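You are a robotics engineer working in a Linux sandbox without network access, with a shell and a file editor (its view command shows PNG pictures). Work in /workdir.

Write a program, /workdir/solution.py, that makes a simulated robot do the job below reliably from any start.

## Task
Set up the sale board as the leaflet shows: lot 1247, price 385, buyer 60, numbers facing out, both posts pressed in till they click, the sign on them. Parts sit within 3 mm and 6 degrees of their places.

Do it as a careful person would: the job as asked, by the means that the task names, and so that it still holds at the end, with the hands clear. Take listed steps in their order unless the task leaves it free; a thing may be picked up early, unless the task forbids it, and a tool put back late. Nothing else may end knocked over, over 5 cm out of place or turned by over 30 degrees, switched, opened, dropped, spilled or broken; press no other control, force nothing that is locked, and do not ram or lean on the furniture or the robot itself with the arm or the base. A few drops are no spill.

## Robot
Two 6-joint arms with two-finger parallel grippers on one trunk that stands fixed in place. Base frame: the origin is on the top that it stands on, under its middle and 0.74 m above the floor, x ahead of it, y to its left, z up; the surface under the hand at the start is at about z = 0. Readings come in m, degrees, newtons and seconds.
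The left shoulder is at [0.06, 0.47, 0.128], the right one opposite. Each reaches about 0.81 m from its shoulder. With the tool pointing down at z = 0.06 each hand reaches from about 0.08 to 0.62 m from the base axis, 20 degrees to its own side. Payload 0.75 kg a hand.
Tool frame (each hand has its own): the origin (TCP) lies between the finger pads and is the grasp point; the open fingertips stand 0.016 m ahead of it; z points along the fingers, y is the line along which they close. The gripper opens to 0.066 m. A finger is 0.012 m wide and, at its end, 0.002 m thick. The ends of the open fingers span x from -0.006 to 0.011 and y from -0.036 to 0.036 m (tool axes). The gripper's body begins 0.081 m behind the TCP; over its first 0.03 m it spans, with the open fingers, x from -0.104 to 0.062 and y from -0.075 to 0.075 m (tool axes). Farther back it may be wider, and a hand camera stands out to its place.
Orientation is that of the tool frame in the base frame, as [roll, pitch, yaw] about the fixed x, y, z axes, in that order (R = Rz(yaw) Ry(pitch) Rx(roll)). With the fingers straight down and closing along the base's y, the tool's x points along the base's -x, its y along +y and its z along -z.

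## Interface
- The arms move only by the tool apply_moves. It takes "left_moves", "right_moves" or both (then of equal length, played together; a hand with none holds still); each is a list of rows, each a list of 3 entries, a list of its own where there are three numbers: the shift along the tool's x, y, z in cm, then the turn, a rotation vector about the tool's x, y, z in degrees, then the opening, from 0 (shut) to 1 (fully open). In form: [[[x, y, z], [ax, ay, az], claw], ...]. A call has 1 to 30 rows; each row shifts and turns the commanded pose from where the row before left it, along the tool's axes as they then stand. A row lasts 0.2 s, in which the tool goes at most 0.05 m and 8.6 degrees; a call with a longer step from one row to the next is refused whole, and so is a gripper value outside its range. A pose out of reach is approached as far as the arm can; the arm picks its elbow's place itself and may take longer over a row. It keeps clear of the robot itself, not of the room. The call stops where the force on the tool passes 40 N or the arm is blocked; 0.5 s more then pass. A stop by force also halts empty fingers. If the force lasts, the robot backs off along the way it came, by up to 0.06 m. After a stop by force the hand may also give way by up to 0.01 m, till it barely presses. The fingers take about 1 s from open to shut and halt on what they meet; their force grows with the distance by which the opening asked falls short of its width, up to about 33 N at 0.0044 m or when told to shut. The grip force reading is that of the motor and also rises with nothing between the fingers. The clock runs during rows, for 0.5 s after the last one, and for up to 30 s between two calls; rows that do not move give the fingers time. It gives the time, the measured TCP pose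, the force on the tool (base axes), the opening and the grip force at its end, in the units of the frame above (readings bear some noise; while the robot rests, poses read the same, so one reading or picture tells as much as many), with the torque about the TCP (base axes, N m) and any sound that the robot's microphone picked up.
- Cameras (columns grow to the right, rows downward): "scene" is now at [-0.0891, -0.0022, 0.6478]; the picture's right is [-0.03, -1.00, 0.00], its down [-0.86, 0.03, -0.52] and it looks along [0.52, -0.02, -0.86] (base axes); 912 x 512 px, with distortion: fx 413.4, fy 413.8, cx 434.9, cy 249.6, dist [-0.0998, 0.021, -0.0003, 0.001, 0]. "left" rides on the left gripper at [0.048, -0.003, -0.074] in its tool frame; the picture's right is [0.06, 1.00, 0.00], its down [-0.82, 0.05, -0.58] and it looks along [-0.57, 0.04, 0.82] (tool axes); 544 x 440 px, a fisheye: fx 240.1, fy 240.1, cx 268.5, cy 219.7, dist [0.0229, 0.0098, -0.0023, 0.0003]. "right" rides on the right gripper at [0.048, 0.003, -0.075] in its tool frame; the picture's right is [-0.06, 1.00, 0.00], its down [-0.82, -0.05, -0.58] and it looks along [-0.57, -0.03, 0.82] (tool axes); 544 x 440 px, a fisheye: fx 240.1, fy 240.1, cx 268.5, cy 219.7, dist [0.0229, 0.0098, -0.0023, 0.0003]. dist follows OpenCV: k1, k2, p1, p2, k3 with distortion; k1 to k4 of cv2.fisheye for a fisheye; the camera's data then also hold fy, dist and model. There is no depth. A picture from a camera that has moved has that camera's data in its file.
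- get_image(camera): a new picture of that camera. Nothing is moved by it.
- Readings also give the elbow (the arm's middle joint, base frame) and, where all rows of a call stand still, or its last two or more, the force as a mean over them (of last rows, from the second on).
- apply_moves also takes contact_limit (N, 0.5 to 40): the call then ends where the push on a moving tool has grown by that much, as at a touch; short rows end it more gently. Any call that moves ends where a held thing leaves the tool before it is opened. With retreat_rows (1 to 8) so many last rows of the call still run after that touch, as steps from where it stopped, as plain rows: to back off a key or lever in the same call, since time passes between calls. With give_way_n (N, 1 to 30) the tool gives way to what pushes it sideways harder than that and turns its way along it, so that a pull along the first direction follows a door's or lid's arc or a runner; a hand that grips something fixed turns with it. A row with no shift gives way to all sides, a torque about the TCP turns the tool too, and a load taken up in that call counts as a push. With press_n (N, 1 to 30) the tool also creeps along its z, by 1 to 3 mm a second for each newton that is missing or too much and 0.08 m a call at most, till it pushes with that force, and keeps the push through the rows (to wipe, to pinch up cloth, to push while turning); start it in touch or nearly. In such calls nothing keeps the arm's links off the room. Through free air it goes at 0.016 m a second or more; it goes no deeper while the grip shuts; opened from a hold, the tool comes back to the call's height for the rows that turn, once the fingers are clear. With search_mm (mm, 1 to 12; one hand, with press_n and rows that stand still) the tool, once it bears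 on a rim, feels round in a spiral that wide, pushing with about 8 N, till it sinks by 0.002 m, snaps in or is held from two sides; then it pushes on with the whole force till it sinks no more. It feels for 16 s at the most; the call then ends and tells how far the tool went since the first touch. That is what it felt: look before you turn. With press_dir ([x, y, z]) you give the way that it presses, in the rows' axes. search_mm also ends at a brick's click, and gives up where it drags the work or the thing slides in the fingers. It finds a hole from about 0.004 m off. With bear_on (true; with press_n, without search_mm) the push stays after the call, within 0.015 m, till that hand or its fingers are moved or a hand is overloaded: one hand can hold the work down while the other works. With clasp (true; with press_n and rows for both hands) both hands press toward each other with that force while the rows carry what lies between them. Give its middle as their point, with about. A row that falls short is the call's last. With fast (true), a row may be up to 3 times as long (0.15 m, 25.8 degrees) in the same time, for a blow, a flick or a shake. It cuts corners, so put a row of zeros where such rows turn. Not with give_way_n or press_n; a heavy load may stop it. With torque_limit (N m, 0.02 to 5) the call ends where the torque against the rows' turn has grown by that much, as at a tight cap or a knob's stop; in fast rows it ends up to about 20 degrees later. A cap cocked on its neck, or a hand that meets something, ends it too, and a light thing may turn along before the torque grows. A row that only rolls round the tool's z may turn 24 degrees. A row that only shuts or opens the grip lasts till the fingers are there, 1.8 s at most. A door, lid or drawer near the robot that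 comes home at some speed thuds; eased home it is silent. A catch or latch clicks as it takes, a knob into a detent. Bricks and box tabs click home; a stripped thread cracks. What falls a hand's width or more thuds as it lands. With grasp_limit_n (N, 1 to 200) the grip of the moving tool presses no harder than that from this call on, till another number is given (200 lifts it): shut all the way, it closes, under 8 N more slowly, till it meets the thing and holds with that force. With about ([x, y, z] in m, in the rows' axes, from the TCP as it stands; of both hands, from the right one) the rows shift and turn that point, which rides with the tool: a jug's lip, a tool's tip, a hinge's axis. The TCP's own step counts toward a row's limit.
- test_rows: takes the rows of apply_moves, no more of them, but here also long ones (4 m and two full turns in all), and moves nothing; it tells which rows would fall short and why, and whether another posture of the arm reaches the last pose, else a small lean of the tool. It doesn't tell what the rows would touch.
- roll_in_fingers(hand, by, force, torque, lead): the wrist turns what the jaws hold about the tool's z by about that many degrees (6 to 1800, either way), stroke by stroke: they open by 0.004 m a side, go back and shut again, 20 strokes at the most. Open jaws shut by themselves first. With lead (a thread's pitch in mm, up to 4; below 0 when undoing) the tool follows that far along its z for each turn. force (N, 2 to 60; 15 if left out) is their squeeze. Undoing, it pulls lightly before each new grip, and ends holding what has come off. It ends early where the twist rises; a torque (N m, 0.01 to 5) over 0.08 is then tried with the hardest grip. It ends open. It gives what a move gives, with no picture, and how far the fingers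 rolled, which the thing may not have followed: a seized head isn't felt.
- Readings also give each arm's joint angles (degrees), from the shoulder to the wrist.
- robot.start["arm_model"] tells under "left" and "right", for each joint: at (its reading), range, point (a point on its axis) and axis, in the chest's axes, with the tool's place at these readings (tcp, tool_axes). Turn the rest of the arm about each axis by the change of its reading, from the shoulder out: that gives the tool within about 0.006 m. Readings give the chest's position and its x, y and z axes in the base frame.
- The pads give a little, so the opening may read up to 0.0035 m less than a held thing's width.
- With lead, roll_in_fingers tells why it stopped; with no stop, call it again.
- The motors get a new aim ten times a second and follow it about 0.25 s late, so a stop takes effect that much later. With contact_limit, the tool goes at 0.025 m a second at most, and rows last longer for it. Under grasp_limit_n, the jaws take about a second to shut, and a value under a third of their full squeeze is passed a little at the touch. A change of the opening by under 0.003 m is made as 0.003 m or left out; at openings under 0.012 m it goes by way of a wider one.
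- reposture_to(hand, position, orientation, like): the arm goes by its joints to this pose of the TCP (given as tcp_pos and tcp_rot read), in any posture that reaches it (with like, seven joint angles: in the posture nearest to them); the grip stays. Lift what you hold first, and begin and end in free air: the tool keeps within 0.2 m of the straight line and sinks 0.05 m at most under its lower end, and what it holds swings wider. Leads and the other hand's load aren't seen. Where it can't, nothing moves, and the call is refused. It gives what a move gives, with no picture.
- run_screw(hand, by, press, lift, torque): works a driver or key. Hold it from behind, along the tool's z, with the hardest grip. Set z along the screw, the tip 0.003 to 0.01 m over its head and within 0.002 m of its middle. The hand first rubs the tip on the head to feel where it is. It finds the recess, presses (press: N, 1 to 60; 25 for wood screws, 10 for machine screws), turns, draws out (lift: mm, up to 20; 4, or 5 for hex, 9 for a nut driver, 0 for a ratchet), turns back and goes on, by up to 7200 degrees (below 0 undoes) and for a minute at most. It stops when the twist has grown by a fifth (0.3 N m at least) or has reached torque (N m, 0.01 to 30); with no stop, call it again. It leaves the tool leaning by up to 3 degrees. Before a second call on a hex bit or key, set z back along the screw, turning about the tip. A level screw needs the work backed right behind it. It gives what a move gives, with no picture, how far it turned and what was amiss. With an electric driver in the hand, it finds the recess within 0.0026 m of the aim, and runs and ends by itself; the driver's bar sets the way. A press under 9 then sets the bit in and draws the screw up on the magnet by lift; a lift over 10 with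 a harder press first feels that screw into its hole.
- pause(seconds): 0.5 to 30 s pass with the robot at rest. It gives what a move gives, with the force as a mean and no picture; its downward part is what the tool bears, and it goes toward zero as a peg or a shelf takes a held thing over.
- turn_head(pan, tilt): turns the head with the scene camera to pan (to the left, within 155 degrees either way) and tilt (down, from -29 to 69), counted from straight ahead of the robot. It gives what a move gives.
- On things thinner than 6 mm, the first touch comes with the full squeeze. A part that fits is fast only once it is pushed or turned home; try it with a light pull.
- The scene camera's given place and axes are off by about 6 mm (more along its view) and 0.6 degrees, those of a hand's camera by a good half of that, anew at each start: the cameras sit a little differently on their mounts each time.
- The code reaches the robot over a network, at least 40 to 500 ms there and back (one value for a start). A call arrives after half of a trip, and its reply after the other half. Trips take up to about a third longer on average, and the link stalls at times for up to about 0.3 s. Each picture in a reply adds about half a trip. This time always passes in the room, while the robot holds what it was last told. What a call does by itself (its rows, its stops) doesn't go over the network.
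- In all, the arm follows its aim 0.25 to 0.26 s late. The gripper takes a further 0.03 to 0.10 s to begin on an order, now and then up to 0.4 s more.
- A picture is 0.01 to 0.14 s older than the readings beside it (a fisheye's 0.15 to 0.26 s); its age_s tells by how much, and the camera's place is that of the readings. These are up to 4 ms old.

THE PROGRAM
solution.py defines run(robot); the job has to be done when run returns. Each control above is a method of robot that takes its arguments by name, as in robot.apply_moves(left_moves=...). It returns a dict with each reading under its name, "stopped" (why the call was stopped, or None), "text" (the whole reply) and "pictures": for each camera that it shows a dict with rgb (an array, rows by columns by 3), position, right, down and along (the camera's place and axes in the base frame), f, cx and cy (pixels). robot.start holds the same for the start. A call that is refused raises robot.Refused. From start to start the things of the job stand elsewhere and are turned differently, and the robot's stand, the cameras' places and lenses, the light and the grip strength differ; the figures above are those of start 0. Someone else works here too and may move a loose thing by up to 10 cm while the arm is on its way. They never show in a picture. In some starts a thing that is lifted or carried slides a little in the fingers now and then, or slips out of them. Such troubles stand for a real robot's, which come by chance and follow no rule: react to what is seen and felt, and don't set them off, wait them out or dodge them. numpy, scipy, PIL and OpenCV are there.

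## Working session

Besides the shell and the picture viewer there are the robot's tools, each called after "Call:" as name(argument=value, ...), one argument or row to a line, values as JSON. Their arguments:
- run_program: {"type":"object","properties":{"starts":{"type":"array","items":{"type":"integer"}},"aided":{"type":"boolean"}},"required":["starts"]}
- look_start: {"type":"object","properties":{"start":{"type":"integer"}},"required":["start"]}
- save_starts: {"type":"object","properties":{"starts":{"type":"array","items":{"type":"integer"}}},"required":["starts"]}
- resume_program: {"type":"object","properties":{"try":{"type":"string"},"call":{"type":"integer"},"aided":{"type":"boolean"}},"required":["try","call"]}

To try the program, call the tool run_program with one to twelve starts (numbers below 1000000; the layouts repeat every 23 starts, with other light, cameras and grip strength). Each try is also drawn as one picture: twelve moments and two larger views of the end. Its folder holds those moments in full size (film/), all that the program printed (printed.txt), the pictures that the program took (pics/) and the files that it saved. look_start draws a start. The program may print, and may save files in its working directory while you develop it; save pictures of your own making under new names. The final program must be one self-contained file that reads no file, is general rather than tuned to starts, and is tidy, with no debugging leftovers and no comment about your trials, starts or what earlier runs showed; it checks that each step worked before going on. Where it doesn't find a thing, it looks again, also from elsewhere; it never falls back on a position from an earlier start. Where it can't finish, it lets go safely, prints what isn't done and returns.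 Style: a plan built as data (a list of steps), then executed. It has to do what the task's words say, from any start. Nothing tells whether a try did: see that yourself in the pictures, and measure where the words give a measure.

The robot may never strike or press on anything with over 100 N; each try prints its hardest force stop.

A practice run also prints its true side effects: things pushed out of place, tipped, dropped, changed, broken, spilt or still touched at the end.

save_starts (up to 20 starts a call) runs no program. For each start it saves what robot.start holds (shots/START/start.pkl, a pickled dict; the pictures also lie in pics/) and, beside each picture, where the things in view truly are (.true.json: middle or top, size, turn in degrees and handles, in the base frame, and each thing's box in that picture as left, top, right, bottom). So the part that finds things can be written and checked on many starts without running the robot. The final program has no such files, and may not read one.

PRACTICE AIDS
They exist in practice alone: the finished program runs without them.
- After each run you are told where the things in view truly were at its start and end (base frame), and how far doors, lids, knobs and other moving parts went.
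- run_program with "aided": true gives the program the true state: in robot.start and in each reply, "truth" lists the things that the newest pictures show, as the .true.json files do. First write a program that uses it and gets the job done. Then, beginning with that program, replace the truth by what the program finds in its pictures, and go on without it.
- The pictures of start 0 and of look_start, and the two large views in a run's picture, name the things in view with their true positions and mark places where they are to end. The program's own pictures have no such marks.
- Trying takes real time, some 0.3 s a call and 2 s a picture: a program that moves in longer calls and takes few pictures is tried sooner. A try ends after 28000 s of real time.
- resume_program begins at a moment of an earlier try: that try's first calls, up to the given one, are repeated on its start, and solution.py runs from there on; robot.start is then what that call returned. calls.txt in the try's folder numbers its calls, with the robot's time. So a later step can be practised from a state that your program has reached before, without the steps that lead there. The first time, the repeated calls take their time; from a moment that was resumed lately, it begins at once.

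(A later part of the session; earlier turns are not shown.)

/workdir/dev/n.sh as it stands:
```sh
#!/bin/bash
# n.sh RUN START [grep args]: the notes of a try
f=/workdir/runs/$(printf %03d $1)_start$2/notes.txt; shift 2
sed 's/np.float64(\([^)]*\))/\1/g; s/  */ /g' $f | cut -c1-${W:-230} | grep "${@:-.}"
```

Call:
run_program(
  starts=[201,203,204,205,206,207,208,210,211,212,213,214],
  aided=true,
)

```text
start 201: the program ran to its end; ended at 795 s after 442 calls; force stops 0; side effects: none; picture: runs/022_start201/film.png
truly, at the start (base frame, m): stepped board middle [0.294, 0.03, 0.066], turned -95.0 degrees; figure three block middle [0.11, 0.025, 0.028], turned 42.0 degrees; figure one block middle [0.318, 0.461, 0.028], turned 121.0 degrees; figure zero block middle [0.41, 0.243, 0.028], turned -54.0 degrees; figure seven block middle [0.194, 0.324, 0.028], turned 59.0 degrees; figure five block middle [0.121, 0.19, 0.028], turned 121.0 degrees; figure four block middle [0.398, -0.213, 0.028], turned 77.0 degrees; figure six block middle [0.144, -0.319, 0.028], turned -27.0 degrees; figure eight block middle [0.294, -0.188, 0.028], turned -38.0 degrees; figure two block middle [0.162, -0.264, 0.028], turned 162.0 degrees; red sign middle [0.518, 0.303, 0.025], turned 81.0 degrees; brass post middle [0.278, -0.281, 0.052], turned -122.0 degrees; brass post middle [0.248, -0.329, 0.052], turned -122.0 degrees; post holder middle [0.263, -0.305, 0.012], turned -122.0 degrees; leaflet middle [0.57, -0.326, 0.133], turned -91.0 degrees; figure nine block middle [0.255, 0.323, 0.028], turned -87.0 degrees
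truly, at the end (base frame, m): stepped board middle [0.294, 0.03, 0.066], turned -95.0 degrees; figure three block middle [0.268, 0.008, 0.074], turned -95.0 degrees; figure one block middle [0.327, 0.051, 0.112], turned -94.0 degrees; figure zero block middle [0.204, -0.083, 0.036], turned -94.0 degrees; figure seven block middle [0.316, -0.093, 0.112], turned -94.0 degrees; figure five block middle [0.26, -0.088, 0.074], turned -94.0 degrees; figure four block middle [0.319, -0.046, 0.112], turned -95.0 degrees; figure six block middle [0.207, -0.037, 0.036], turned -95.0 degrees; figure eight block middle [0.263, -0.041, 0.074], turned -95.0 degrees; figure two block middle [0.323, 0.002, 0.112], turned -95.0 degrees; red sign middle [0.518, 0.303, 0.025], turned 81.0 degrees; brass post middle [0.347, -0.289, 0.048], turned -117.0 degrees; brass post middle [0.387, 0.143, 0.121], turned -154.0 degrees; figure nine block middle [0.255, 0.323, 0.028], turned -87.0 degrees; post holder middle [0.263, -0.305, 0.012], turned -122.0 degrees; dome nut middle [0.085, 0.685, 0.011], turned -56.0 degrees
At the right post: the post does not show where it should.
At the right post: the post does not show where it should.
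At the right post: the post does not show where it should.
At the right post: the post does not show where it should.
At the right post: the post does not show where it should.
At the right post: the post does not show where it should.
At the right post: the post does not show where it should.
At the right post: the post does not show where it should.
Not done: the right post, the sign.
calls 443 pictures 142 t 794.8 cpu 100

start 203: the program ran to its end; ended at 987 s after 461 calls; force stops 0; side effects: none; picture: runs/022_start203/film.png
truly, at the start (base frame, m): stepped board middle [0.293, -0.074, 0.066], turned 177.0 degrees; figure three block middle [0.565, 0.082, 0.028], turned 15.0 degrees; figure one block middle [0.277, 0.152, 0.028], turned 20.0 degrees; figure zero block middle [0.274, 0.078, 0.028], turned 24.0 degrees; figure seven block middle [0.222, 0.333, 0.028], turned -19.0 degrees; figure five block middle [0.148, 0.363, 0.028], turned -160.0 degrees; figure four block middle [0.207, -0.246, 0.028], turned 42.0 degrees; figure six block middle [0.386, -0.214, 0.028], turned -161.0 degrees; figure eight block middle [0.323, -0.519, 0.028], turned -136.0 degrees; figure two block middle [0.36, -0.437, 0.028], turned 32.0 degrees; red sign middle [0.382, 0.292, 0.025], turned -87.0 degrees; brass post middle [0.206, -0.344, 0.052], turned -117.0 degrees; brass post middle [0.18, -0.394, 0.052], turned -117.0 degrees; outer cheek middle [0.362, 0.653, 0.015], turned -90.0 degrees; plate rest middle [0.315, 0.655, 0.006], turned -90.0 degrees; middle cheek middle [0.265, 0.658, 0.014], turned -90.0 degrees
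truly, at the end (base frame, m): stepped board middle [0.293, -0.074, 0.066], turned 177.0 degrees; figure three block middle [0.269, -0.049, 0.074], turned 178.0 degrees; figure one block middle [0.314, -0.107, 0.112], turned 177.0 degrees; figure zero block middle [0.176, 0.012, 0.036], turned 177.0 degrees; figure seven block middle [0.17, -0.101, 0.112], turned 177.0 degrees; figure five block middle [0.173, -0.044, 0.074], turned 178.0 degrees; figure four block middle [0.218, -0.103, 0.112], turned 178.0 degrees; figure six block middle [0.223, 0.009, 0.036], turned 177.0 degrees; figure eight block middle [0.222, -0.046, 0.074], turned 177.0 degrees; figure two block middle [0.266, -0.105, 0.112], turned 177.0 degrees; red sign middle [0.289, -0.158, 0.173], turned -3.0 degrees; brass post middle [0.409, -0.163, 0.121], turned -16.0 degrees; brass post middle [0.17, -0.152, 0.121], turned -165.0 degrees; post holder middle [0.193, -0.369, 0.012], turned -117.0 degrees; dome nut middle [0.135, 0.585, 0.011], turned -56.0 degrees; middle cheek middle [0.265, 0.658, 0.014], turned -90.0 degrees
At the sign: the sign has slipped from the fingers.
The sale board is set up.
calls 462 pictures 157 t 986.1 cpu 97

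start 204: the program ran to its end; ended at 820 s after 401 calls; force stops 0; side effects: none; picture: runs/022_start204/film.png
truly, at the start (base frame, m): stepped board middle [0.269, -0.056, 0.066], turned 3.0 degrees; figure three block middle [0.22, 0.282, 0.028], turned 83.0 degrees; figure one block middle [0.118, 0.353, 0.028], turned -66.0 degrees; figure zero block middle [0.036, 0.172, 0.028], turned 31.0 degrees; figure seven block middle [0.284, 0.317, 0.028], turned 51.0 degrees; figure five block middle [0.343, 0.299, 0.028], turned 49.0 degrees; figure four block middle [0.398, -0.364, 0.028], turned -66.0 degrees; figure six block middle [0.295, -0.249, 0.028], turned 69.0 degrees; figure eight block middle [0.358, -0.203, 0.028], turned -122.0 degrees; figure two block middle [0.065, -0.235, 0.028], turned -7.0 degrees; red sign middle [0.414, 0.133, 0.025], turned 14.0 degrees; brass post middle [0.224, -0.33, 0.052], turned -66.0 degrees; brass post middle [0.246, -0.382, 0.052], turned -66.0 degrees; leaflet middle [0.563, -0.447, 0.133], turned -89.0 degrees; outer cheek middle [0.312, 0.653, 0.015], turned -90.0 degrees; post holder middle [0.235, -0.356, 0.012], turned -66.0 degrees
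truly, at the end (base frame, m): stepped board middle [0.269, -0.056, 0.066], turned 3.0 degrees; figure three block middle [0.295, -0.078, 0.074], turned 3.0 degrees; figure one block middle [0.244, -0.025, 0.112], turned 3.0 degrees; figure zero block middle [0.393, -0.13, 0.036], turned 3.0 degrees; figure seven block middle [0.388, -0.018, 0.112], turned 3.0 degrees; figure five block middle [0.391, -0.075, 0.074], turned 3.0 degrees; figure four block middle [0.34, -0.021, 0.112], turned 3.0 degrees; figure six block middle [0.345, -0.133, 0.036], turned 3.0 degrees; figure eight block middle [0.343, -0.077, 0.074], turned 3.0 degrees; figure two block middle [0.292, -0.024, 0.112], turned 3.0 degrees; red sign middle [0.264, 0.028, 0.173], turned 3.0 degrees; brass post middle [0.145, 0.021, 0.121], turned -176.0 degrees; brass post middle [0.385, 0.034, 0.121], turned -88.0 degrees; post holder middle [0.235, -0.356, 0.012], turned -67.0 degrees; middle cheek middle [0.215, 0.658, 0.014], turned -90.0 degrees; outer cheek middle [0.312, 0.653, 0.015], turned -90.0 degrees
The sale board is set up.
calls 402 pictures 133 t 819.5 cpu 85

start 205: the program ran to its end; ended at 872 s after 462 calls; force stops 0; side effects: none; picture: runs/022_start205/film.png
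truly, at the start (base frame, m): stepped board middle [0.393, -0.071, 0.066], turned -88.0 degrees; figure three block middle [0.452, 0.214, 0.028], turned 110.0 degrees; figure one block middle [0.163, 0.069, 0.028], turned 125.0 degrees; figure zero block middle [0.587, 0.252, 0.028], turned 105.0 degrees; figure seven block middle [0.23, 0.04, 0.028], turned 18.0 degrees; figure five block middle [0.171, 0.151, 0.028], turned 166.0 degrees; figure four block middle [0.077, -0.34, 0.028], turned 48.0 degrees; figure six block middle [0.207, -0.197, 0.028], turned 125.0 degrees; figure eight block middle [0.061, -0.12, 0.028], turned -31.0 degrees; figure two block middle [0.401, -0.351, 0.028], turned 25.0 degrees; red sign middle [0.227, 0.437, 0.025], turned 53.0 degrees; brass post middle [0.252, -0.322, 0.052], turned -106.0 degrees; brass post middle [0.236, -0.376, 0.052], turned -106.0 degrees; leaflet middle [0.629, -0.405, 0.133], turned -90.0 degrees; post holder middle [0.244, -0.349, 0.012], turned -106.0 degrees; figure nine block middle [0.305, 0.273, 0.028], turned -87.0 degrees
truly, at the end (base frame, m): stepped board middle [0.392, -0.071, 0.066], turned -88.0 degrees; figure three block middle [0.369, -0.096, 0.074], turned -88.0 degrees; figure one block middle [0.423, -0.047, 0.112], turned -88.0 degrees; figure zero block middle [0.317, -0.195, 0.036], turned -88.0 degrees; figure seven block middle [0.429, -0.191, 0.112], turned -88.0 degrees; figure five block middle [0.372, -0.192, 0.074], turned -88.0 degrees; figure four block middle [0.426, -0.143, 0.112], turned -88.0 degrees; figure six block middle [0.314, -0.147, 0.036], turned -88.0 degrees; figure eight block middle [0.37, -0.145, 0.074], turned -88.0 degrees; figure two block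 middle [0.425, -0.095, 0.112], turned -88.0 degrees; red sign middle [0.476, -0.068, 0.173], turned -88.0 degrees; brass post middle [0.48, -0.188, 0.121], turned -76.0 degrees; brass post middle [0.472, 0.052, 0.121], turned -146.0 degrees; post holder middle [0.244, -0.349, 0.012], turned -106.0 degrees; figure nine block middle [0.305, 0.273, 0.028], turned -87.0 degrees; dome nut middle [0.135, 0.635, 0.011], turned -56.0 degrees
The sale board is set up.
calls 463 pictures 157 t 871.4 cpu 104

start 206: the program ran to its end; ended at 942 s after 436 calls; force stops 0; side effects: none; picture: runs/022_start206/film.png
truly, at the start (base frame, m): stepped board middle [0.359, 0.015, 0.066], turned 99.0 degrees; figure three block middle [0.222, 0.252, 0.028], turned 63.0 degrees; figure one block middle [0.13, 0.106, 0.028], turned 88.0 degrees; figure zero block middle [0.028, 0.311, 0.028], turned -144.0 degrees; figure seven block middle [0.334, 0.387, 0.028], turned 134.0 degrees; figure five block middle [0.244, 0.337, 0.028], turned -93.0 degrees; figure four block middle [0.385, -0.42, 0.028], turned -32.0 degrees; figure six block middle [0.19, -0.37, 0.028], turned 3.0 degrees; figure eight block middle [0.215, -0.206, 0.028], turned -159.0 degrees; figure two block middle [0.276, -0.255, 0.028], turned 119.0 degrees; red sign middle [0.526, 0.264, 0.025], turned -173.0 degrees; brass post middle [0.349, -0.292, 0.052], turned -90.0 degrees; brass post middle [0.349, -0.348, 0.052], turned -90.0 degrees; post holder middle [0.349, -0.32, 0.012], turned -90.0 degrees; figure nine block middle [0.305, 0.273, 0.028], turned -87.0 degrees; outer cheek middle [0.362, 0.703, 0.015], turned -90.0 degrees
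truly, at the end (base frame, m): stepped board middle [0.357, 0.013, 0.066], turned 99.0 degrees; figure three block middle [0.376, 0.042, 0.074], turned 99.0 degrees; figure one block middle [0.33, -0.015, 0.112], turned 100.0 degrees; figure zero block middle [0.416, 0.146, 0.036], turned 99.0 degrees; figure seven block middle [0.307, 0.128, 0.112], turned 99.0 degrees; figure five block middle [0.361, 0.137, 0.074], turned 99.0 degrees; figure four block middle [0.314, 0.08, 0.112], turned 99.0 degrees; figure six block middle [0.424, 0.099, 0.036], turned 99.0 degrees; figure eight block middle [0.369, 0.09, 0.074], turned 99.0 degrees; figure two block middle [0.322, 0.033, 0.112], turned 99.0 degrees; red sign middle [0.274, 0.001, 0.173], turned 99.0 degrees; brass post middle [0.294, -0.119, 0.121], turned 174.0 degrees; brass post middle [0.255, 0.118, 0.121], turned 118.0 degrees; figure nine block middle [0.305, 0.273, 0.028], turned -87.0 degrees; post holder middle [0.349, -0.32, 0.012], turned -89.0 degrees; dome nut middle [0.135, 0.635, 0.011], turned -56.0 degrees
The sale board is set up.
calls 437 pictures 143 t 941.4 cpu 80

start 207: the program ran to its end; ended at 798 s after 474 calls; force stops 0; side effects: none; picture: runs/022_start207/film.png
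truly, at the start (base frame, m): stepped board middle [0.318, -0.094, 0.066], turned -90.0 degrees; figure three block middle [0.132, -0.076, 0.028], turned 142.0 degrees; figure one block middle [0.024, 0.105, 0.028], turned -144.0 degrees; figure zero block middle [0.242, 0.221, 0.028], turned 148.0 degrees; figure seven block middle [0.555, 0.131, 0.028], turned -82.0 degrees; figure five block middle [0.134, 0.121, 0.028], turned 92.0 degrees; figure four block middle [0.503, -0.132, 0.028], turned 8.0 degrees; figure six block middle [0.222, -0.466, 0.028], turned 2.0 degrees; figure eight block middle [0.173, -0.315, 0.028], turned 134.0 degrees; figure two block middle [0.355, -0.308, 0.028], turned 17.0 degrees; red sign middle [0.365, 0.381, 0.025], turned 151.0 degrees; brass post middle [0.443, -0.434, 0.052], turned -106.0 degrees; brass post middle [0.427, -0.487, 0.052], turned -106.0 degrees; middle cheek middle [0.265, 0.658, 0.014], turned -90.0 degrees; outer cheek middle [0.362, 0.653, 0.015], turned -90.0 degrees; plate rest middle [0.315, 0.655, 0.006], turned -90.0 degrees
truly, at the end (base frame, m): stepped board middle [0.318, -0.094, 0.066], turned -90.0 degrees; figure three block middle [0.293, -0.12, 0.074], turned -90.0 degrees; figure one block middle [0.349, -0.07, 0.112], turned -90.0 degrees; figure zero block middle [0.238, -0.215, 0.036], turned -89.0 degrees; figure seven block middle [0.351, -0.214, 0.112], turned -89.0 degrees; figure five block middle [0.295, -0.216, 0.074], turned -90.0 degrees; figure four block middle [0.35, -0.167, 0.112], turned -90.0 degrees; figure six block middle [0.238, -0.168, 0.036], turned -90.0 degrees; figure eight block middle [0.295, -0.168, 0.074], turned -89.0 degrees; figure two block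 middle [0.35, -0.118, 0.112], turned -90.0 degrees; red sign middle [0.401, -0.093, 0.173], turned -90.0 degrees; brass post middle [0.401, 0.027, 0.121], turned 75.0 degrees; brass post middle [0.403, -0.213, 0.121], turned -90.0 degrees; dome nut middle [0.135, 0.585, 0.011], turned -56.0 degrees; post holder middle [0.435, -0.461, 0.012], turned -106.0 degrees; middle cheek middle [0.265, 0.658, 0.014], turned -90.0 degrees
At the 3 of the price: the yellow block is cocked.
The sale board is set up.
calls 475 pictures 157 t 797.8 cpu 93

start 208: the program ran to its end; ended at 666 s after 393 calls; force stops 0; side effects: none; picture: runs/022_start208/film.png
truly, at the start (base frame, m): stepped board middle [0.321, -0.013, 0.066], turned -90.0 degrees; figure three block middle [0.253, 0.274, 0.028], turned -29.0 degrees; figure one block middle [0.152, 0.142, 0.028], turned -42.0 degrees; figure zero block middle [0.277, 0.356, 0.028], turned 20.0 degrees; figure seven block middle [0.1, 0.001, 0.028], turned -78.0 degrees; figure five block middle [0.12, 0.28, 0.028], turned -157.0 degrees; figure four block middle [0.144, -0.303, 0.028], turned -159.0 degrees; figure six block middle [0.261, -0.457, 0.028], turned 152.0 degrees; figure eight block middle [0.154, -0.055, 0.028], turned -24.0 degrees; figure two block middle [0.284, -0.255, 0.028], turned 22.0 degrees; red sign middle [0.549, 0.183, 0.025], turned 105.0 degrees; brass post middle [0.394, -0.236, 0.052], turned -108.0 degrees; brass post middle [0.376, -0.289, 0.052], turned -108.0 degrees; post holder middle [0.385, -0.262, 0.012], turned -108.0 degrees; leaflet middle [0.579, -0.371, 0.133], turned -102.0 degrees; figure nine block middle [0.305, 0.273, 0.028], turned -87.0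 degrees
truly, at the end (base frame, m): stepped board middle [0.321, -0.013, 0.066], turned -90.0 degrees; figure three block middle [0.298, -0.037, 0.074], turned -90.0 degrees; figure one block middle [0.353, 0.01, 0.112], turned -90.0 degrees; figure zero block middle [0.241, -0.133, 0.036], turned -90.0 degrees; figure seven block middle [0.352, -0.134, 0.112], turned -90.0 degrees; figure five block middle [0.297, -0.134, 0.074], turned -90.0 degrees; figure four block middle [0.353, -0.086, 0.112], turned -90.0 degrees; figure six block middle [0.24, -0.086, 0.036], turned -90.0 degrees; figure eight block middle [0.296, -0.085, 0.074], turned -90.0 degrees; figure two block middle [0.353, -0.038, 0.112], turned -90.0 degrees; red sign middle [0.406, -0.012, 0.173], turned 90.0 degrees; brass post middle [0.406, 0.107, 0.121], turned 150.0 degrees; brass post middle [0.405, -0.133, 0.121], turned -45.0 degrees; figure nine block middle [0.305, 0.273, 0.028], turned -87.0 degrees; dome nut middle [0.135, 0.635, 0.011], turned -56.0 degrees; middle cheek middle [0.265, 0.708, 0.014], turned -90.0 degrees
The sale board is set up.
calls 394 pictures 123 t 666.3 cpu 70

start 210: the program ran to its end; ended at 689 s after 403 calls; force stops 0; side effects: none; picture: runs/022_start210/film.png
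truly, at the start (base frame, m): stepped board middle [0.39, -0.041, 0.066], turned 93.0 degrees; figure three block middle [0.228, 0.394, 0.028], turned 130.0 degrees; figure one block middle [0.139, 0.083, 0.028], turned 103.0 degrees; figure zero block middle [0.487, 0.327, 0.028], turned -52.0 degrees; figure seven block middle [0.189, 0.038, 0.028], turned 142.0 degrees; figure five block middle [0.487, 0.273, 0.028], turned -16.0 degrees; figure four block middle [0.099, 0.057, 0.028], turned -84.0 degrees; figure six block middle [0.419, -0.418, 0.028], turned -170.0 degrees; figure eight block middle [0.128, -0.202, 0.028], turned -67.0 degrees; figure two block middle [0.196, -0.226, 0.028], turned -45.0 degrees; red sign middle [0.398, 0.162, 0.025], turned -1.0 degrees; brass post middle [0.249, -0.334, 0.052], turned -55.0 degrees; brass post middle [0.281, -0.38, 0.052], turned -55.0 degrees; post holder middle [0.265, -0.357, 0.012], turned -55.0 degrees; figure nine block middle [0.305, 0.273, 0.028], turned -87.0 degrees; leaflet middle [0.623, -0.402, 0.133], turned -92.0 degrees
truly, at the end (base frame, m): stepped board middle [0.39, -0.041, 0.066], turned 93.0 degrees; figure three block middle [0.412, -0.015, 0.074], turned 92.0 degrees; figure one block middle [0.359, -0.065, 0.112], turned 93.0 degrees; figure zero block middle [0.463, 0.085, 0.036], turned 93.0 degrees; figure seven block middle [0.353, 0.079, 0.112], turned 93.0 degrees; figure five block middle [0.408, 0.082, 0.074], turned 93.0 degrees; figure four block middle [0.354, 0.031, 0.112], turned 93.0 degrees; figure six block middle [0.466, 0.036, 0.036], turned 93.0 degrees; figure eight block middle [0.41, 0.034, 0.074], turned 92.0 degrees; figure two block middle [0.357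, -0.017, 0.112], turned 92.0 degrees; red sign middle [0.305, -0.044, 0.173], turned 93.0 degrees; brass post middle [0.311, -0.164, 0.121], turned -13.0 degrees; brass post middle [0.3, 0.076, 0.121], turned -118.0 degrees; post holder middle [0.264, -0.358, 0.012], turned -54.0 degrees; figure nine block middle [0.305, 0.273, 0.028], turned -87.0 degrees; dome nut middle [0.135, 0.635, 0.011], turned -56.0 degrees
The sale board is set up.
calls 404 pictures 132 t 689.4 cpu 87

start 211: the program ran to its end; ended at 1102 s after 581 calls; force stops 0; side effects: none; picture: runs/022_start211/film.png
truly, at the start (base frame, m): stepped board middle [0.537, -0.017, 0.066], turned 0.0 degrees; figure three block middle [0.153, 0.048, 0.028], turned -105.0 degrees; figure one block middle [0.289, 0.166, 0.028], turned -73.0 degrees; figure zero block middle [0.273, 0.438, 0.028], turned 102.0 degrees; figure seven block middle [0.267, 0.008, 0.028], turned 81.0 degrees; figure five block middle [0.309, 0.079, 0.028], turned -9.0 degrees; figure four block middle [0.45, -0.22, 0.028], turned -96.0 degrees; figure six block middle [0.366, -0.438, 0.028], turned 174.0 degrees; figure eight block middle [0.273, -0.165, 0.028], turned -2.0 degrees; figure two block middle [0.23, -0.228, 0.028], turned 102.0 degrees; red sign middle [0.545, 0.266, 0.025], turned -103.0 degrees; brass post middle [0.364, -0.227, 0.052], turned -88.0 degrees; brass post middle [0.365, -0.283, 0.052], turned -88.0 degrees; figure nine block middle [0.305, 0.273, 0.028], turned -87.0 degrees; post holder middle [0.365, -0.255, 0.012], turned -88.0 degrees
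truly, at the end (base frame, m): stepped board middle [0.283, -0.004, 0.066], turned -33.0 degrees; figure three block middle [0.291, -0.037, 0.074], turned -32.0 degrees; figure one block middle [0.28, 0.035, 0.112], turned -33.0 degrees; figure zero block middle [0.341, -0.136, 0.036], turned -33.0 degrees; figure seven block middle [0.402, -0.041, 0.112], turned -32.0 degrees; figure five block middle [0.372, -0.089, 0.074], turned -33.0 degrees; figure four block middle [0.361, -0.016, 0.112], turned -33.0 degrees; figure six block middle [0.302, -0.111, 0.036], turned -33.0 degrees; figure eight block middle [0.331, -0.063, 0.074], turned -32.0 degrees; figure two block middle [0.321, 0.01, 0.112], turned -33.0 degrees; red sign middle [0.328, 0.068, 0.173], turned -33.0 degrees; brass post middle [0.227, 0.132, 0.121], turned 163.0 degrees; brass post middle [0.429, 0.003, 0.121], turned 162.0 degrees; figure nine block middle [0.305, 0.273, 0.028], turned -87.0 degrees; dome nut middle [0.135, 0.635, 0.011], turned -56.0 degrees; middle cheek middle [0.265, 0.709, 0.014], turned -90.0 degrees
At the 4 of the lot: the white block has turned in the fingers.
At the 7 of the lot: the white block does not show where it should.
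The sale board is set up.
calls 582 pictures 190 t 1102.0 cpu 132

start 212: the program ran to its end; ended at 1381 s after 624 calls; force stops 0; side effects: none; picture: runs/022_start212/film.png
truly, at the start (base frame, m): stepped board middle [0.442, 0.035, 0.066], turned -168.0 degrees; figure three block middle [0.092, 0.04, 0.028], turned 59.0 degrees; figure one block middle [0.171, 0.062, 0.028], turned -102.0 degrees; figure zero block middle [0.165, 0.229, 0.028], turned -152.0 degrees; figure seven block middle [0.227, 0.488, 0.028], turned 167.0 degrees; figure five block middle [0.194, 0.392, 0.028], turned 152.0 degrees; figure four block middle [0.297, -0.183, 0.028], turned 88.0 degrees; figure six block middle [0.198, 0.12, 0.028], turned -30.0 degrees; figure eight block middle [0.145, -0.017, 0.028], turned -107.0 degrees; figure two block middle [0.233, -0.085, 0.028], turned 88.0 degrees; red sign middle [0.44, 0.306, 0.025], turned 58.0 degrees; brass post middle [0.198, -0.287, 0.052], turned -128.0 degrees; brass post middle [0.164, -0.332, 0.052], turned -128.0 degrees; post holder middle [0.181, -0.309, 0.012], turned -128.0 degrees; leaflet middle [0.543, -0.332, 0.133], turned -87.0 degrees; figure nine block middle [0.255, 0.323, 0.028], turned -87.0 degrees
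truly, at the end (base frame, m): stepped board middle [0.443, 0.037, 0.066], turned -168.0 degrees; figure three block middle [0.412, 0.056, 0.074], turned -168.0 degrees; figure one block middle [0.471, 0.009, 0.112], turned -168.0 degrees; figure zero block middle [0.307, 0.09, 0.036], turned -169.0 degrees; figure seven block middle [0.331, -0.02, 0.112], turned -168.0 degrees; figure five block middle [0.319, 0.035, 0.074], turned -168.0 degrees; figure four block middle [0.377, -0.01, 0.112], turned -168.0 degrees; figure six block middle [0.355, 0.1, 0.036], turned -168.0 degrees; figure eight block middle [0.366, 0.045, 0.074], turned -168.0 degrees; figure two block middle [0.424, 0.0, 0.112], turned -168.0 degrees; red sign middle [0.46, -0.045, 0.173], turned 12.0 degrees; brass post middle [0.577, -0.021, 0.121], turned 90.0 degrees; brass post middle [0.342, -0.07, 0.121], turned -123.0 degrees; figure nine block middle [0.255, 0.323, 0.028], turned -87.0 degrees; post holder middle [0.182, -0.31, 0.012], turned -127.0 degrees; leaflet middle [0.543, -0.332, 0.133], turned -87.0 degrees
At the 0 of the buyer: the blue block does not show where it should.
At the 0 of the buyer: the blue block does not show where it should.
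At the 0 of the buyer: the blue block does not show where it should.
At the 0 of the buyer: the blue block does not show where it should.
At the 0 of the buyer: the 0 of the buyer was not found.
The sale board is set up.
calls 625 pictures 215 t 1380.3 cpu 206

start 213: the program ran to its end; ended at 898 s after 409 calls; force stops 0; side effects: none; picture: runs/022_start213/film.png
truly, at the start (base frame, m): stepped board middle [0.281, -0.037, 0.066], turned 31.0 degrees; figure three block middle [0.3, 0.207, 0.028], turned 179.0 degrees; figure one block middle [0.127, 0.204, 0.028], turned 38.0 degrees; figure zero block middle [0.215, 0.239, 0.028], turned 103.0 degrees; figure seven block middle [0.545, 0.13, 0.028], turned 41.0 degrees; figure five block middle [0.161, 0.36, 0.028], turned -53.0 degrees; figure four block middle [0.203, -0.253, 0.028], turned 1.0 degrees; figure six block middle [0.335, -0.26, 0.028], turned -42.0 degrees; figure eight block middle [0.274, -0.274, 0.028], turned -109.0 degrees; figure two block middle [0.413, -0.247, 0.028], turned -104.0 degrees; red sign middle [0.373, 0.284, 0.025], turned 100.0 degrees; brass post middle [0.317, -0.348, 0.052], turned -94.0 degrees; brass post middle [0.314, -0.404, 0.052], turned -94.0 degrees; post holder middle [0.316, -0.376, 0.012], turned -94.0 degrees; figure nine block middle [0.305, 0.273, 0.028], turned -87.0 degrees; middle cheek middle [0.265, 0.708, 0.014], turned -90.0 degrees
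truly, at the end (base frame, m): stepped board middle [0.281, -0.037, 0.066], turned 31.0 degrees; figure three block middle [0.315, -0.044, 0.074], turned 31.0 degrees; figure one block middle [0.244, -0.021, 0.112], turned 31.0 degrees; figure zero block middle [0.426, -0.043, 0.036], turned 31.0 degrees; figure seven block middle [0.367, 0.054, 0.112], turned 31.0 degrees; figure five block middle [0.397, 0.005, 0.074], turned 31.0 degrees; figure four block middle [0.326, 0.028, 0.112], turned 31.0 degrees; figure six block middle [0.384, -0.067, 0.036], turned 31.0 degrees; figure eight block middle [0.356, -0.02, 0.074], turned 32.0 degrees; figure two block middle [0.285, 0.003, 0.112], turned 32.0 degrees; red sign middle [0.237, 0.036, 0.173], turned -149.0 degrees; brass post middle [0.135, -0.027, 0.121], turned -164.0 degrees; brass post middle [0.34, 0.098, 0.121], turned -148.0 degrees; post holder middle [0.314, -0.376, 0.012], turned -95.0 degrees; figure nine block middle [0.305, 0.273, 0.028], turned -87.0 degrees; dome nut middle [0.135, 0.635, 0.011], turned -56.0 degrees
The sale board is set up.
calls 410 pictures 132 t 897.3 cpu 89

start 214: the program ran to its end; ended at 635 s after 395 calls; force stops 0; side effects: none; picture: runs/022_start214/film.png
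truly, at the start (base frame, m): stepped board middle [0.296, -0.058, 0.066], turned -90.0 degrees; figure three block middle [0.371, 0.335, 0.028], turned -42.0 degrees; figure one block middle [0.141, 0.26, 0.028], turned 124.0 degrees; figure zero block middle [0.272, 0.18, 0.028], turned -73.0 degrees; figure seven block middle [0.484, -0.08, 0.028], turned 142.0 degrees; figure five block middle [0.254, 0.381, 0.028], turned 144.0 degrees; figure four block middle [0.156, -0.097, 0.028], turned 74.0 degrees; figure six block middle [0.167, -0.302, 0.028], turned 19.0 degrees; figure eight block middle [0.278, -0.255, 0.028], turned 60.0 degrees; figure two block middle [0.31, -0.484, 0.028], turned -115.0 degrees; red sign middle [0.523, 0.233, 0.025], turned -66.0 degrees; brass post middle [0.377, -0.383, 0.052], turned -88.0 degrees; brass post middle [0.379, -0.439, 0.052], turned -88.0 degrees; post holder middle [0.378, -0.411, 0.012], turned -88.0 degrees; leaflet middle [0.577, -0.384, 0.133], turned -91.0 degrees; figure nine block middle [0.305, 0.273, 0.028], turned -87.0 degrees
truly, at the end (base frame, m): stepped board middle [0.296, -0.058, 0.066], turned -90.0 degrees; figure three block middle [0.273, -0.083, 0.074], turned -90.0 degrees; figure one block middle [0.327, -0.035, 0.112], turned -90.0 degrees; figure zero block middle [0.217, -0.18, 0.036], turned -90.0 degrees; figure seven block middle [0.329, -0.18, 0.112], turned -89.0 degrees; figure five block middle [0.272, -0.18, 0.074], turned -90.0 degrees; figure four block middle [0.328, -0.131, 0.112], turned -89.0 degrees; figure six block middle [0.216, -0.132, 0.036], turned -90.0 degrees; figure eight block middle [0.272, -0.132, 0.074], turned -90.0 degrees; figure two block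 middle [0.328, -0.083, 0.112], turned -89.0 degrees; red sign middle [0.379, -0.057, 0.173], turned -90.0 degrees; brass post middle [0.379, 0.062, 0.121], turned -15.0 degrees; brass post middle [0.381, -0.178, 0.121], turned -119.0 degrees; post holder middle [0.378, -0.411, 0.012], turned -88.0 degrees; figure nine block middle [0.305, 0.273, 0.028], turned -87.0 degrees; dome nut middle [0.135, 0.635, 0.011], turned -56.0 degrees
The sale board is set up.
calls 396 pictures 134 t 634.8 cpu 80
```

```bash
cd /workdir/dev; W=170 ./n.sh 22 201 | awk -F'[][ ]' '$2>=360 && $2<=405' | grep -v "home" | head -32; echo; W=170 ./n.sh 22 212 | grep -B12 -A12 -m1 "TROUBLE" | grep -v home;  W=170 ./n.sh 22 211 | grep -B4 "TROUBLE the white block does" 
```

```text
[363 t=637.5] entered -0.3 [ 0.5 -4.3]
[365 t=638.9] miss right post 13 0.3 [(97, 0.14, 0.74, 0), (88, 0.53, 0.96, 1)]
[365 t=638.9] miss right post 13 14.999999999999998 [(88, 0.53, 0.96, 1), (95, 0.81, 1.0, 1)]
[373 t=647.5] miss right post 13 0.3 [(98, 0.67, 1.0, 1), (99, 0.81, 0.99, 4)]
[380 t=655.7] entered -1.2 [ 0.8 -4.1]
[382 t=657.1] miss right post 13 0.3 [(98, 0.21, 0.67, 0), (72, 0.64, 0.88, 2)]
[382 t=657.1] miss right post 13 14.999999999999998 [(72, 0.64, 0.88, 2), (86, 0.77, 1.0, 1)]
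[386 t=661.7] miss right post 13 0.3 [(94, 0.4, 0.98, 1), (94, 0.44, 0.98, 1)]
[386 t=661.7] miss right post 13 14.999999999999998 [(94, 0.4, 0.98, 1), (86, 0.84, 1.0, 2)]
[392 t=669.2] TROUBLE the post does not show where it should
[394 t=675.8] ===== the right post
[394 t=675.8] plan 0.6 [(0, 'r', 208, 0.0), (1, 'r', 208, 0.6)]
[396 t=680.2] TROUBLE the post does not show where it should
[398 t=684.5] ===== the right post
[398 t=684.5] plan 0.6 [(0, 'r', 208, 0.0), (19, 'r', 208, 0.6)]
[402 t=691.9] TROUBLE the post does not show where it should
[404 t=696.7] ===== the right post
[404 t=696.7] plan 0.6 [(0, 'r', 208, 0.0), (6, 'r', 208, 0.6)]

[281 t=496.6] entered 2.8 [-0.3 0.5]
[283 t=513.4] miss left blue 24 0.3 [(94, 0.37, 0.95, 0), (95, 0.58, 0.97, 0)]
[283 t=513.4] felt 4.5 : [-0.0008, 0.0016, -0.0027]
c 1.7608701427806468
[284 t=515.7] lowered to 4.5 3 [ 0. -7. 15.]
[285 t=516.9] lowered to 1.4 9 [ 1. -10. 25.]
[288 t=520.0] miss left board 9 0.15 [(182, 0.47, 0.75, 10), (184, 0.45, 0.78, 0)]
[288 t=520.0] miss left blue 24 3.0 [(64, 0.0, 0.84, 0), (48, 0.45, 0.98, 16)]
[288 t=520.0] miss left blue 24 20.0 [(64, 0.0, 0.84, 0), (61, 0.0, 0.86, 0)]
[288 t=520.0] miss left blue 24 9.0 [(64, 0.0, 0.84, 0), (49, 0.5, 0.99, 5)]
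[288 t=520.0] lost blue 24
[288 t=520.0] TROUBLE the blue block does not show where it should
[299 t=551.4] ===== the 0 of the buyer
[300 t=555.9] plan 3.4 [(0, 'l', 23, 0.9), (1, 'l', 23, 2.5)]
[302 t=561.0] miss left blue 24 3.0 [(60, 0.02, 0.72, 2), (60, 0.43, 0.8, 4)]
[302 t=561.0] miss left blue 24 20.0 [(60, 0.02, 0.72, 2), (61, 0.2, 0.74, 1)]
[302 t=561.0] miss left blue 24 9.0 [(60, 0.02, 0.72, 2), (60, 0.42, 0.77, 2)]
[302 t=561.0] lost blue 24
[302 t=561.0] TROUBLE the blue block does not show where it should
[321 t=621.5] miss right board 9 0.15 [(46, 0.63, 0.68, 1), (44, 0.87, 0.68, 1)]
[341 t=689.3] found left blue 24 [0.3 0.1 0. ] [0. 0. 1.] 0.53 0.5
[343 t=694.2] miss left blue 24 0.15 [(52, 0.1, 0.3, 0), (58, 0.12, 0.33, 0)]
[343 t=694.2] lost blue 24
[351 t=717.6] ===== the 0 of the buyer
[258 t=507.0] home 1 [-1.08 -0.56 1.43] 1.35
[262 t=511.2] home 2 [-0.62 -0.29 0.85] 0.86
[263 t=513.4] entered 2.9 [0.3 0.1]
[265 t=532.1] miss left holder 12 0.15 [(67, 0.71, 1.0, 0), (66, 0.88, 1.0, 1)]
[266 t=535.1] TROUBLE the white block does not show where it should
```

```bash
cd /workdir && wc -l src/*.py
```

```text
   129 src/10_geometry.py
   168 src/20_shapes.py
   283 src/30_view.py
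    55 src/35_digits.py
   356 src/40_belief.py
   101 src/60_paths.py
   222 src/65_planner.py
   165 src/70_arms.py
   446 src/80_job.py
  1925 total
```

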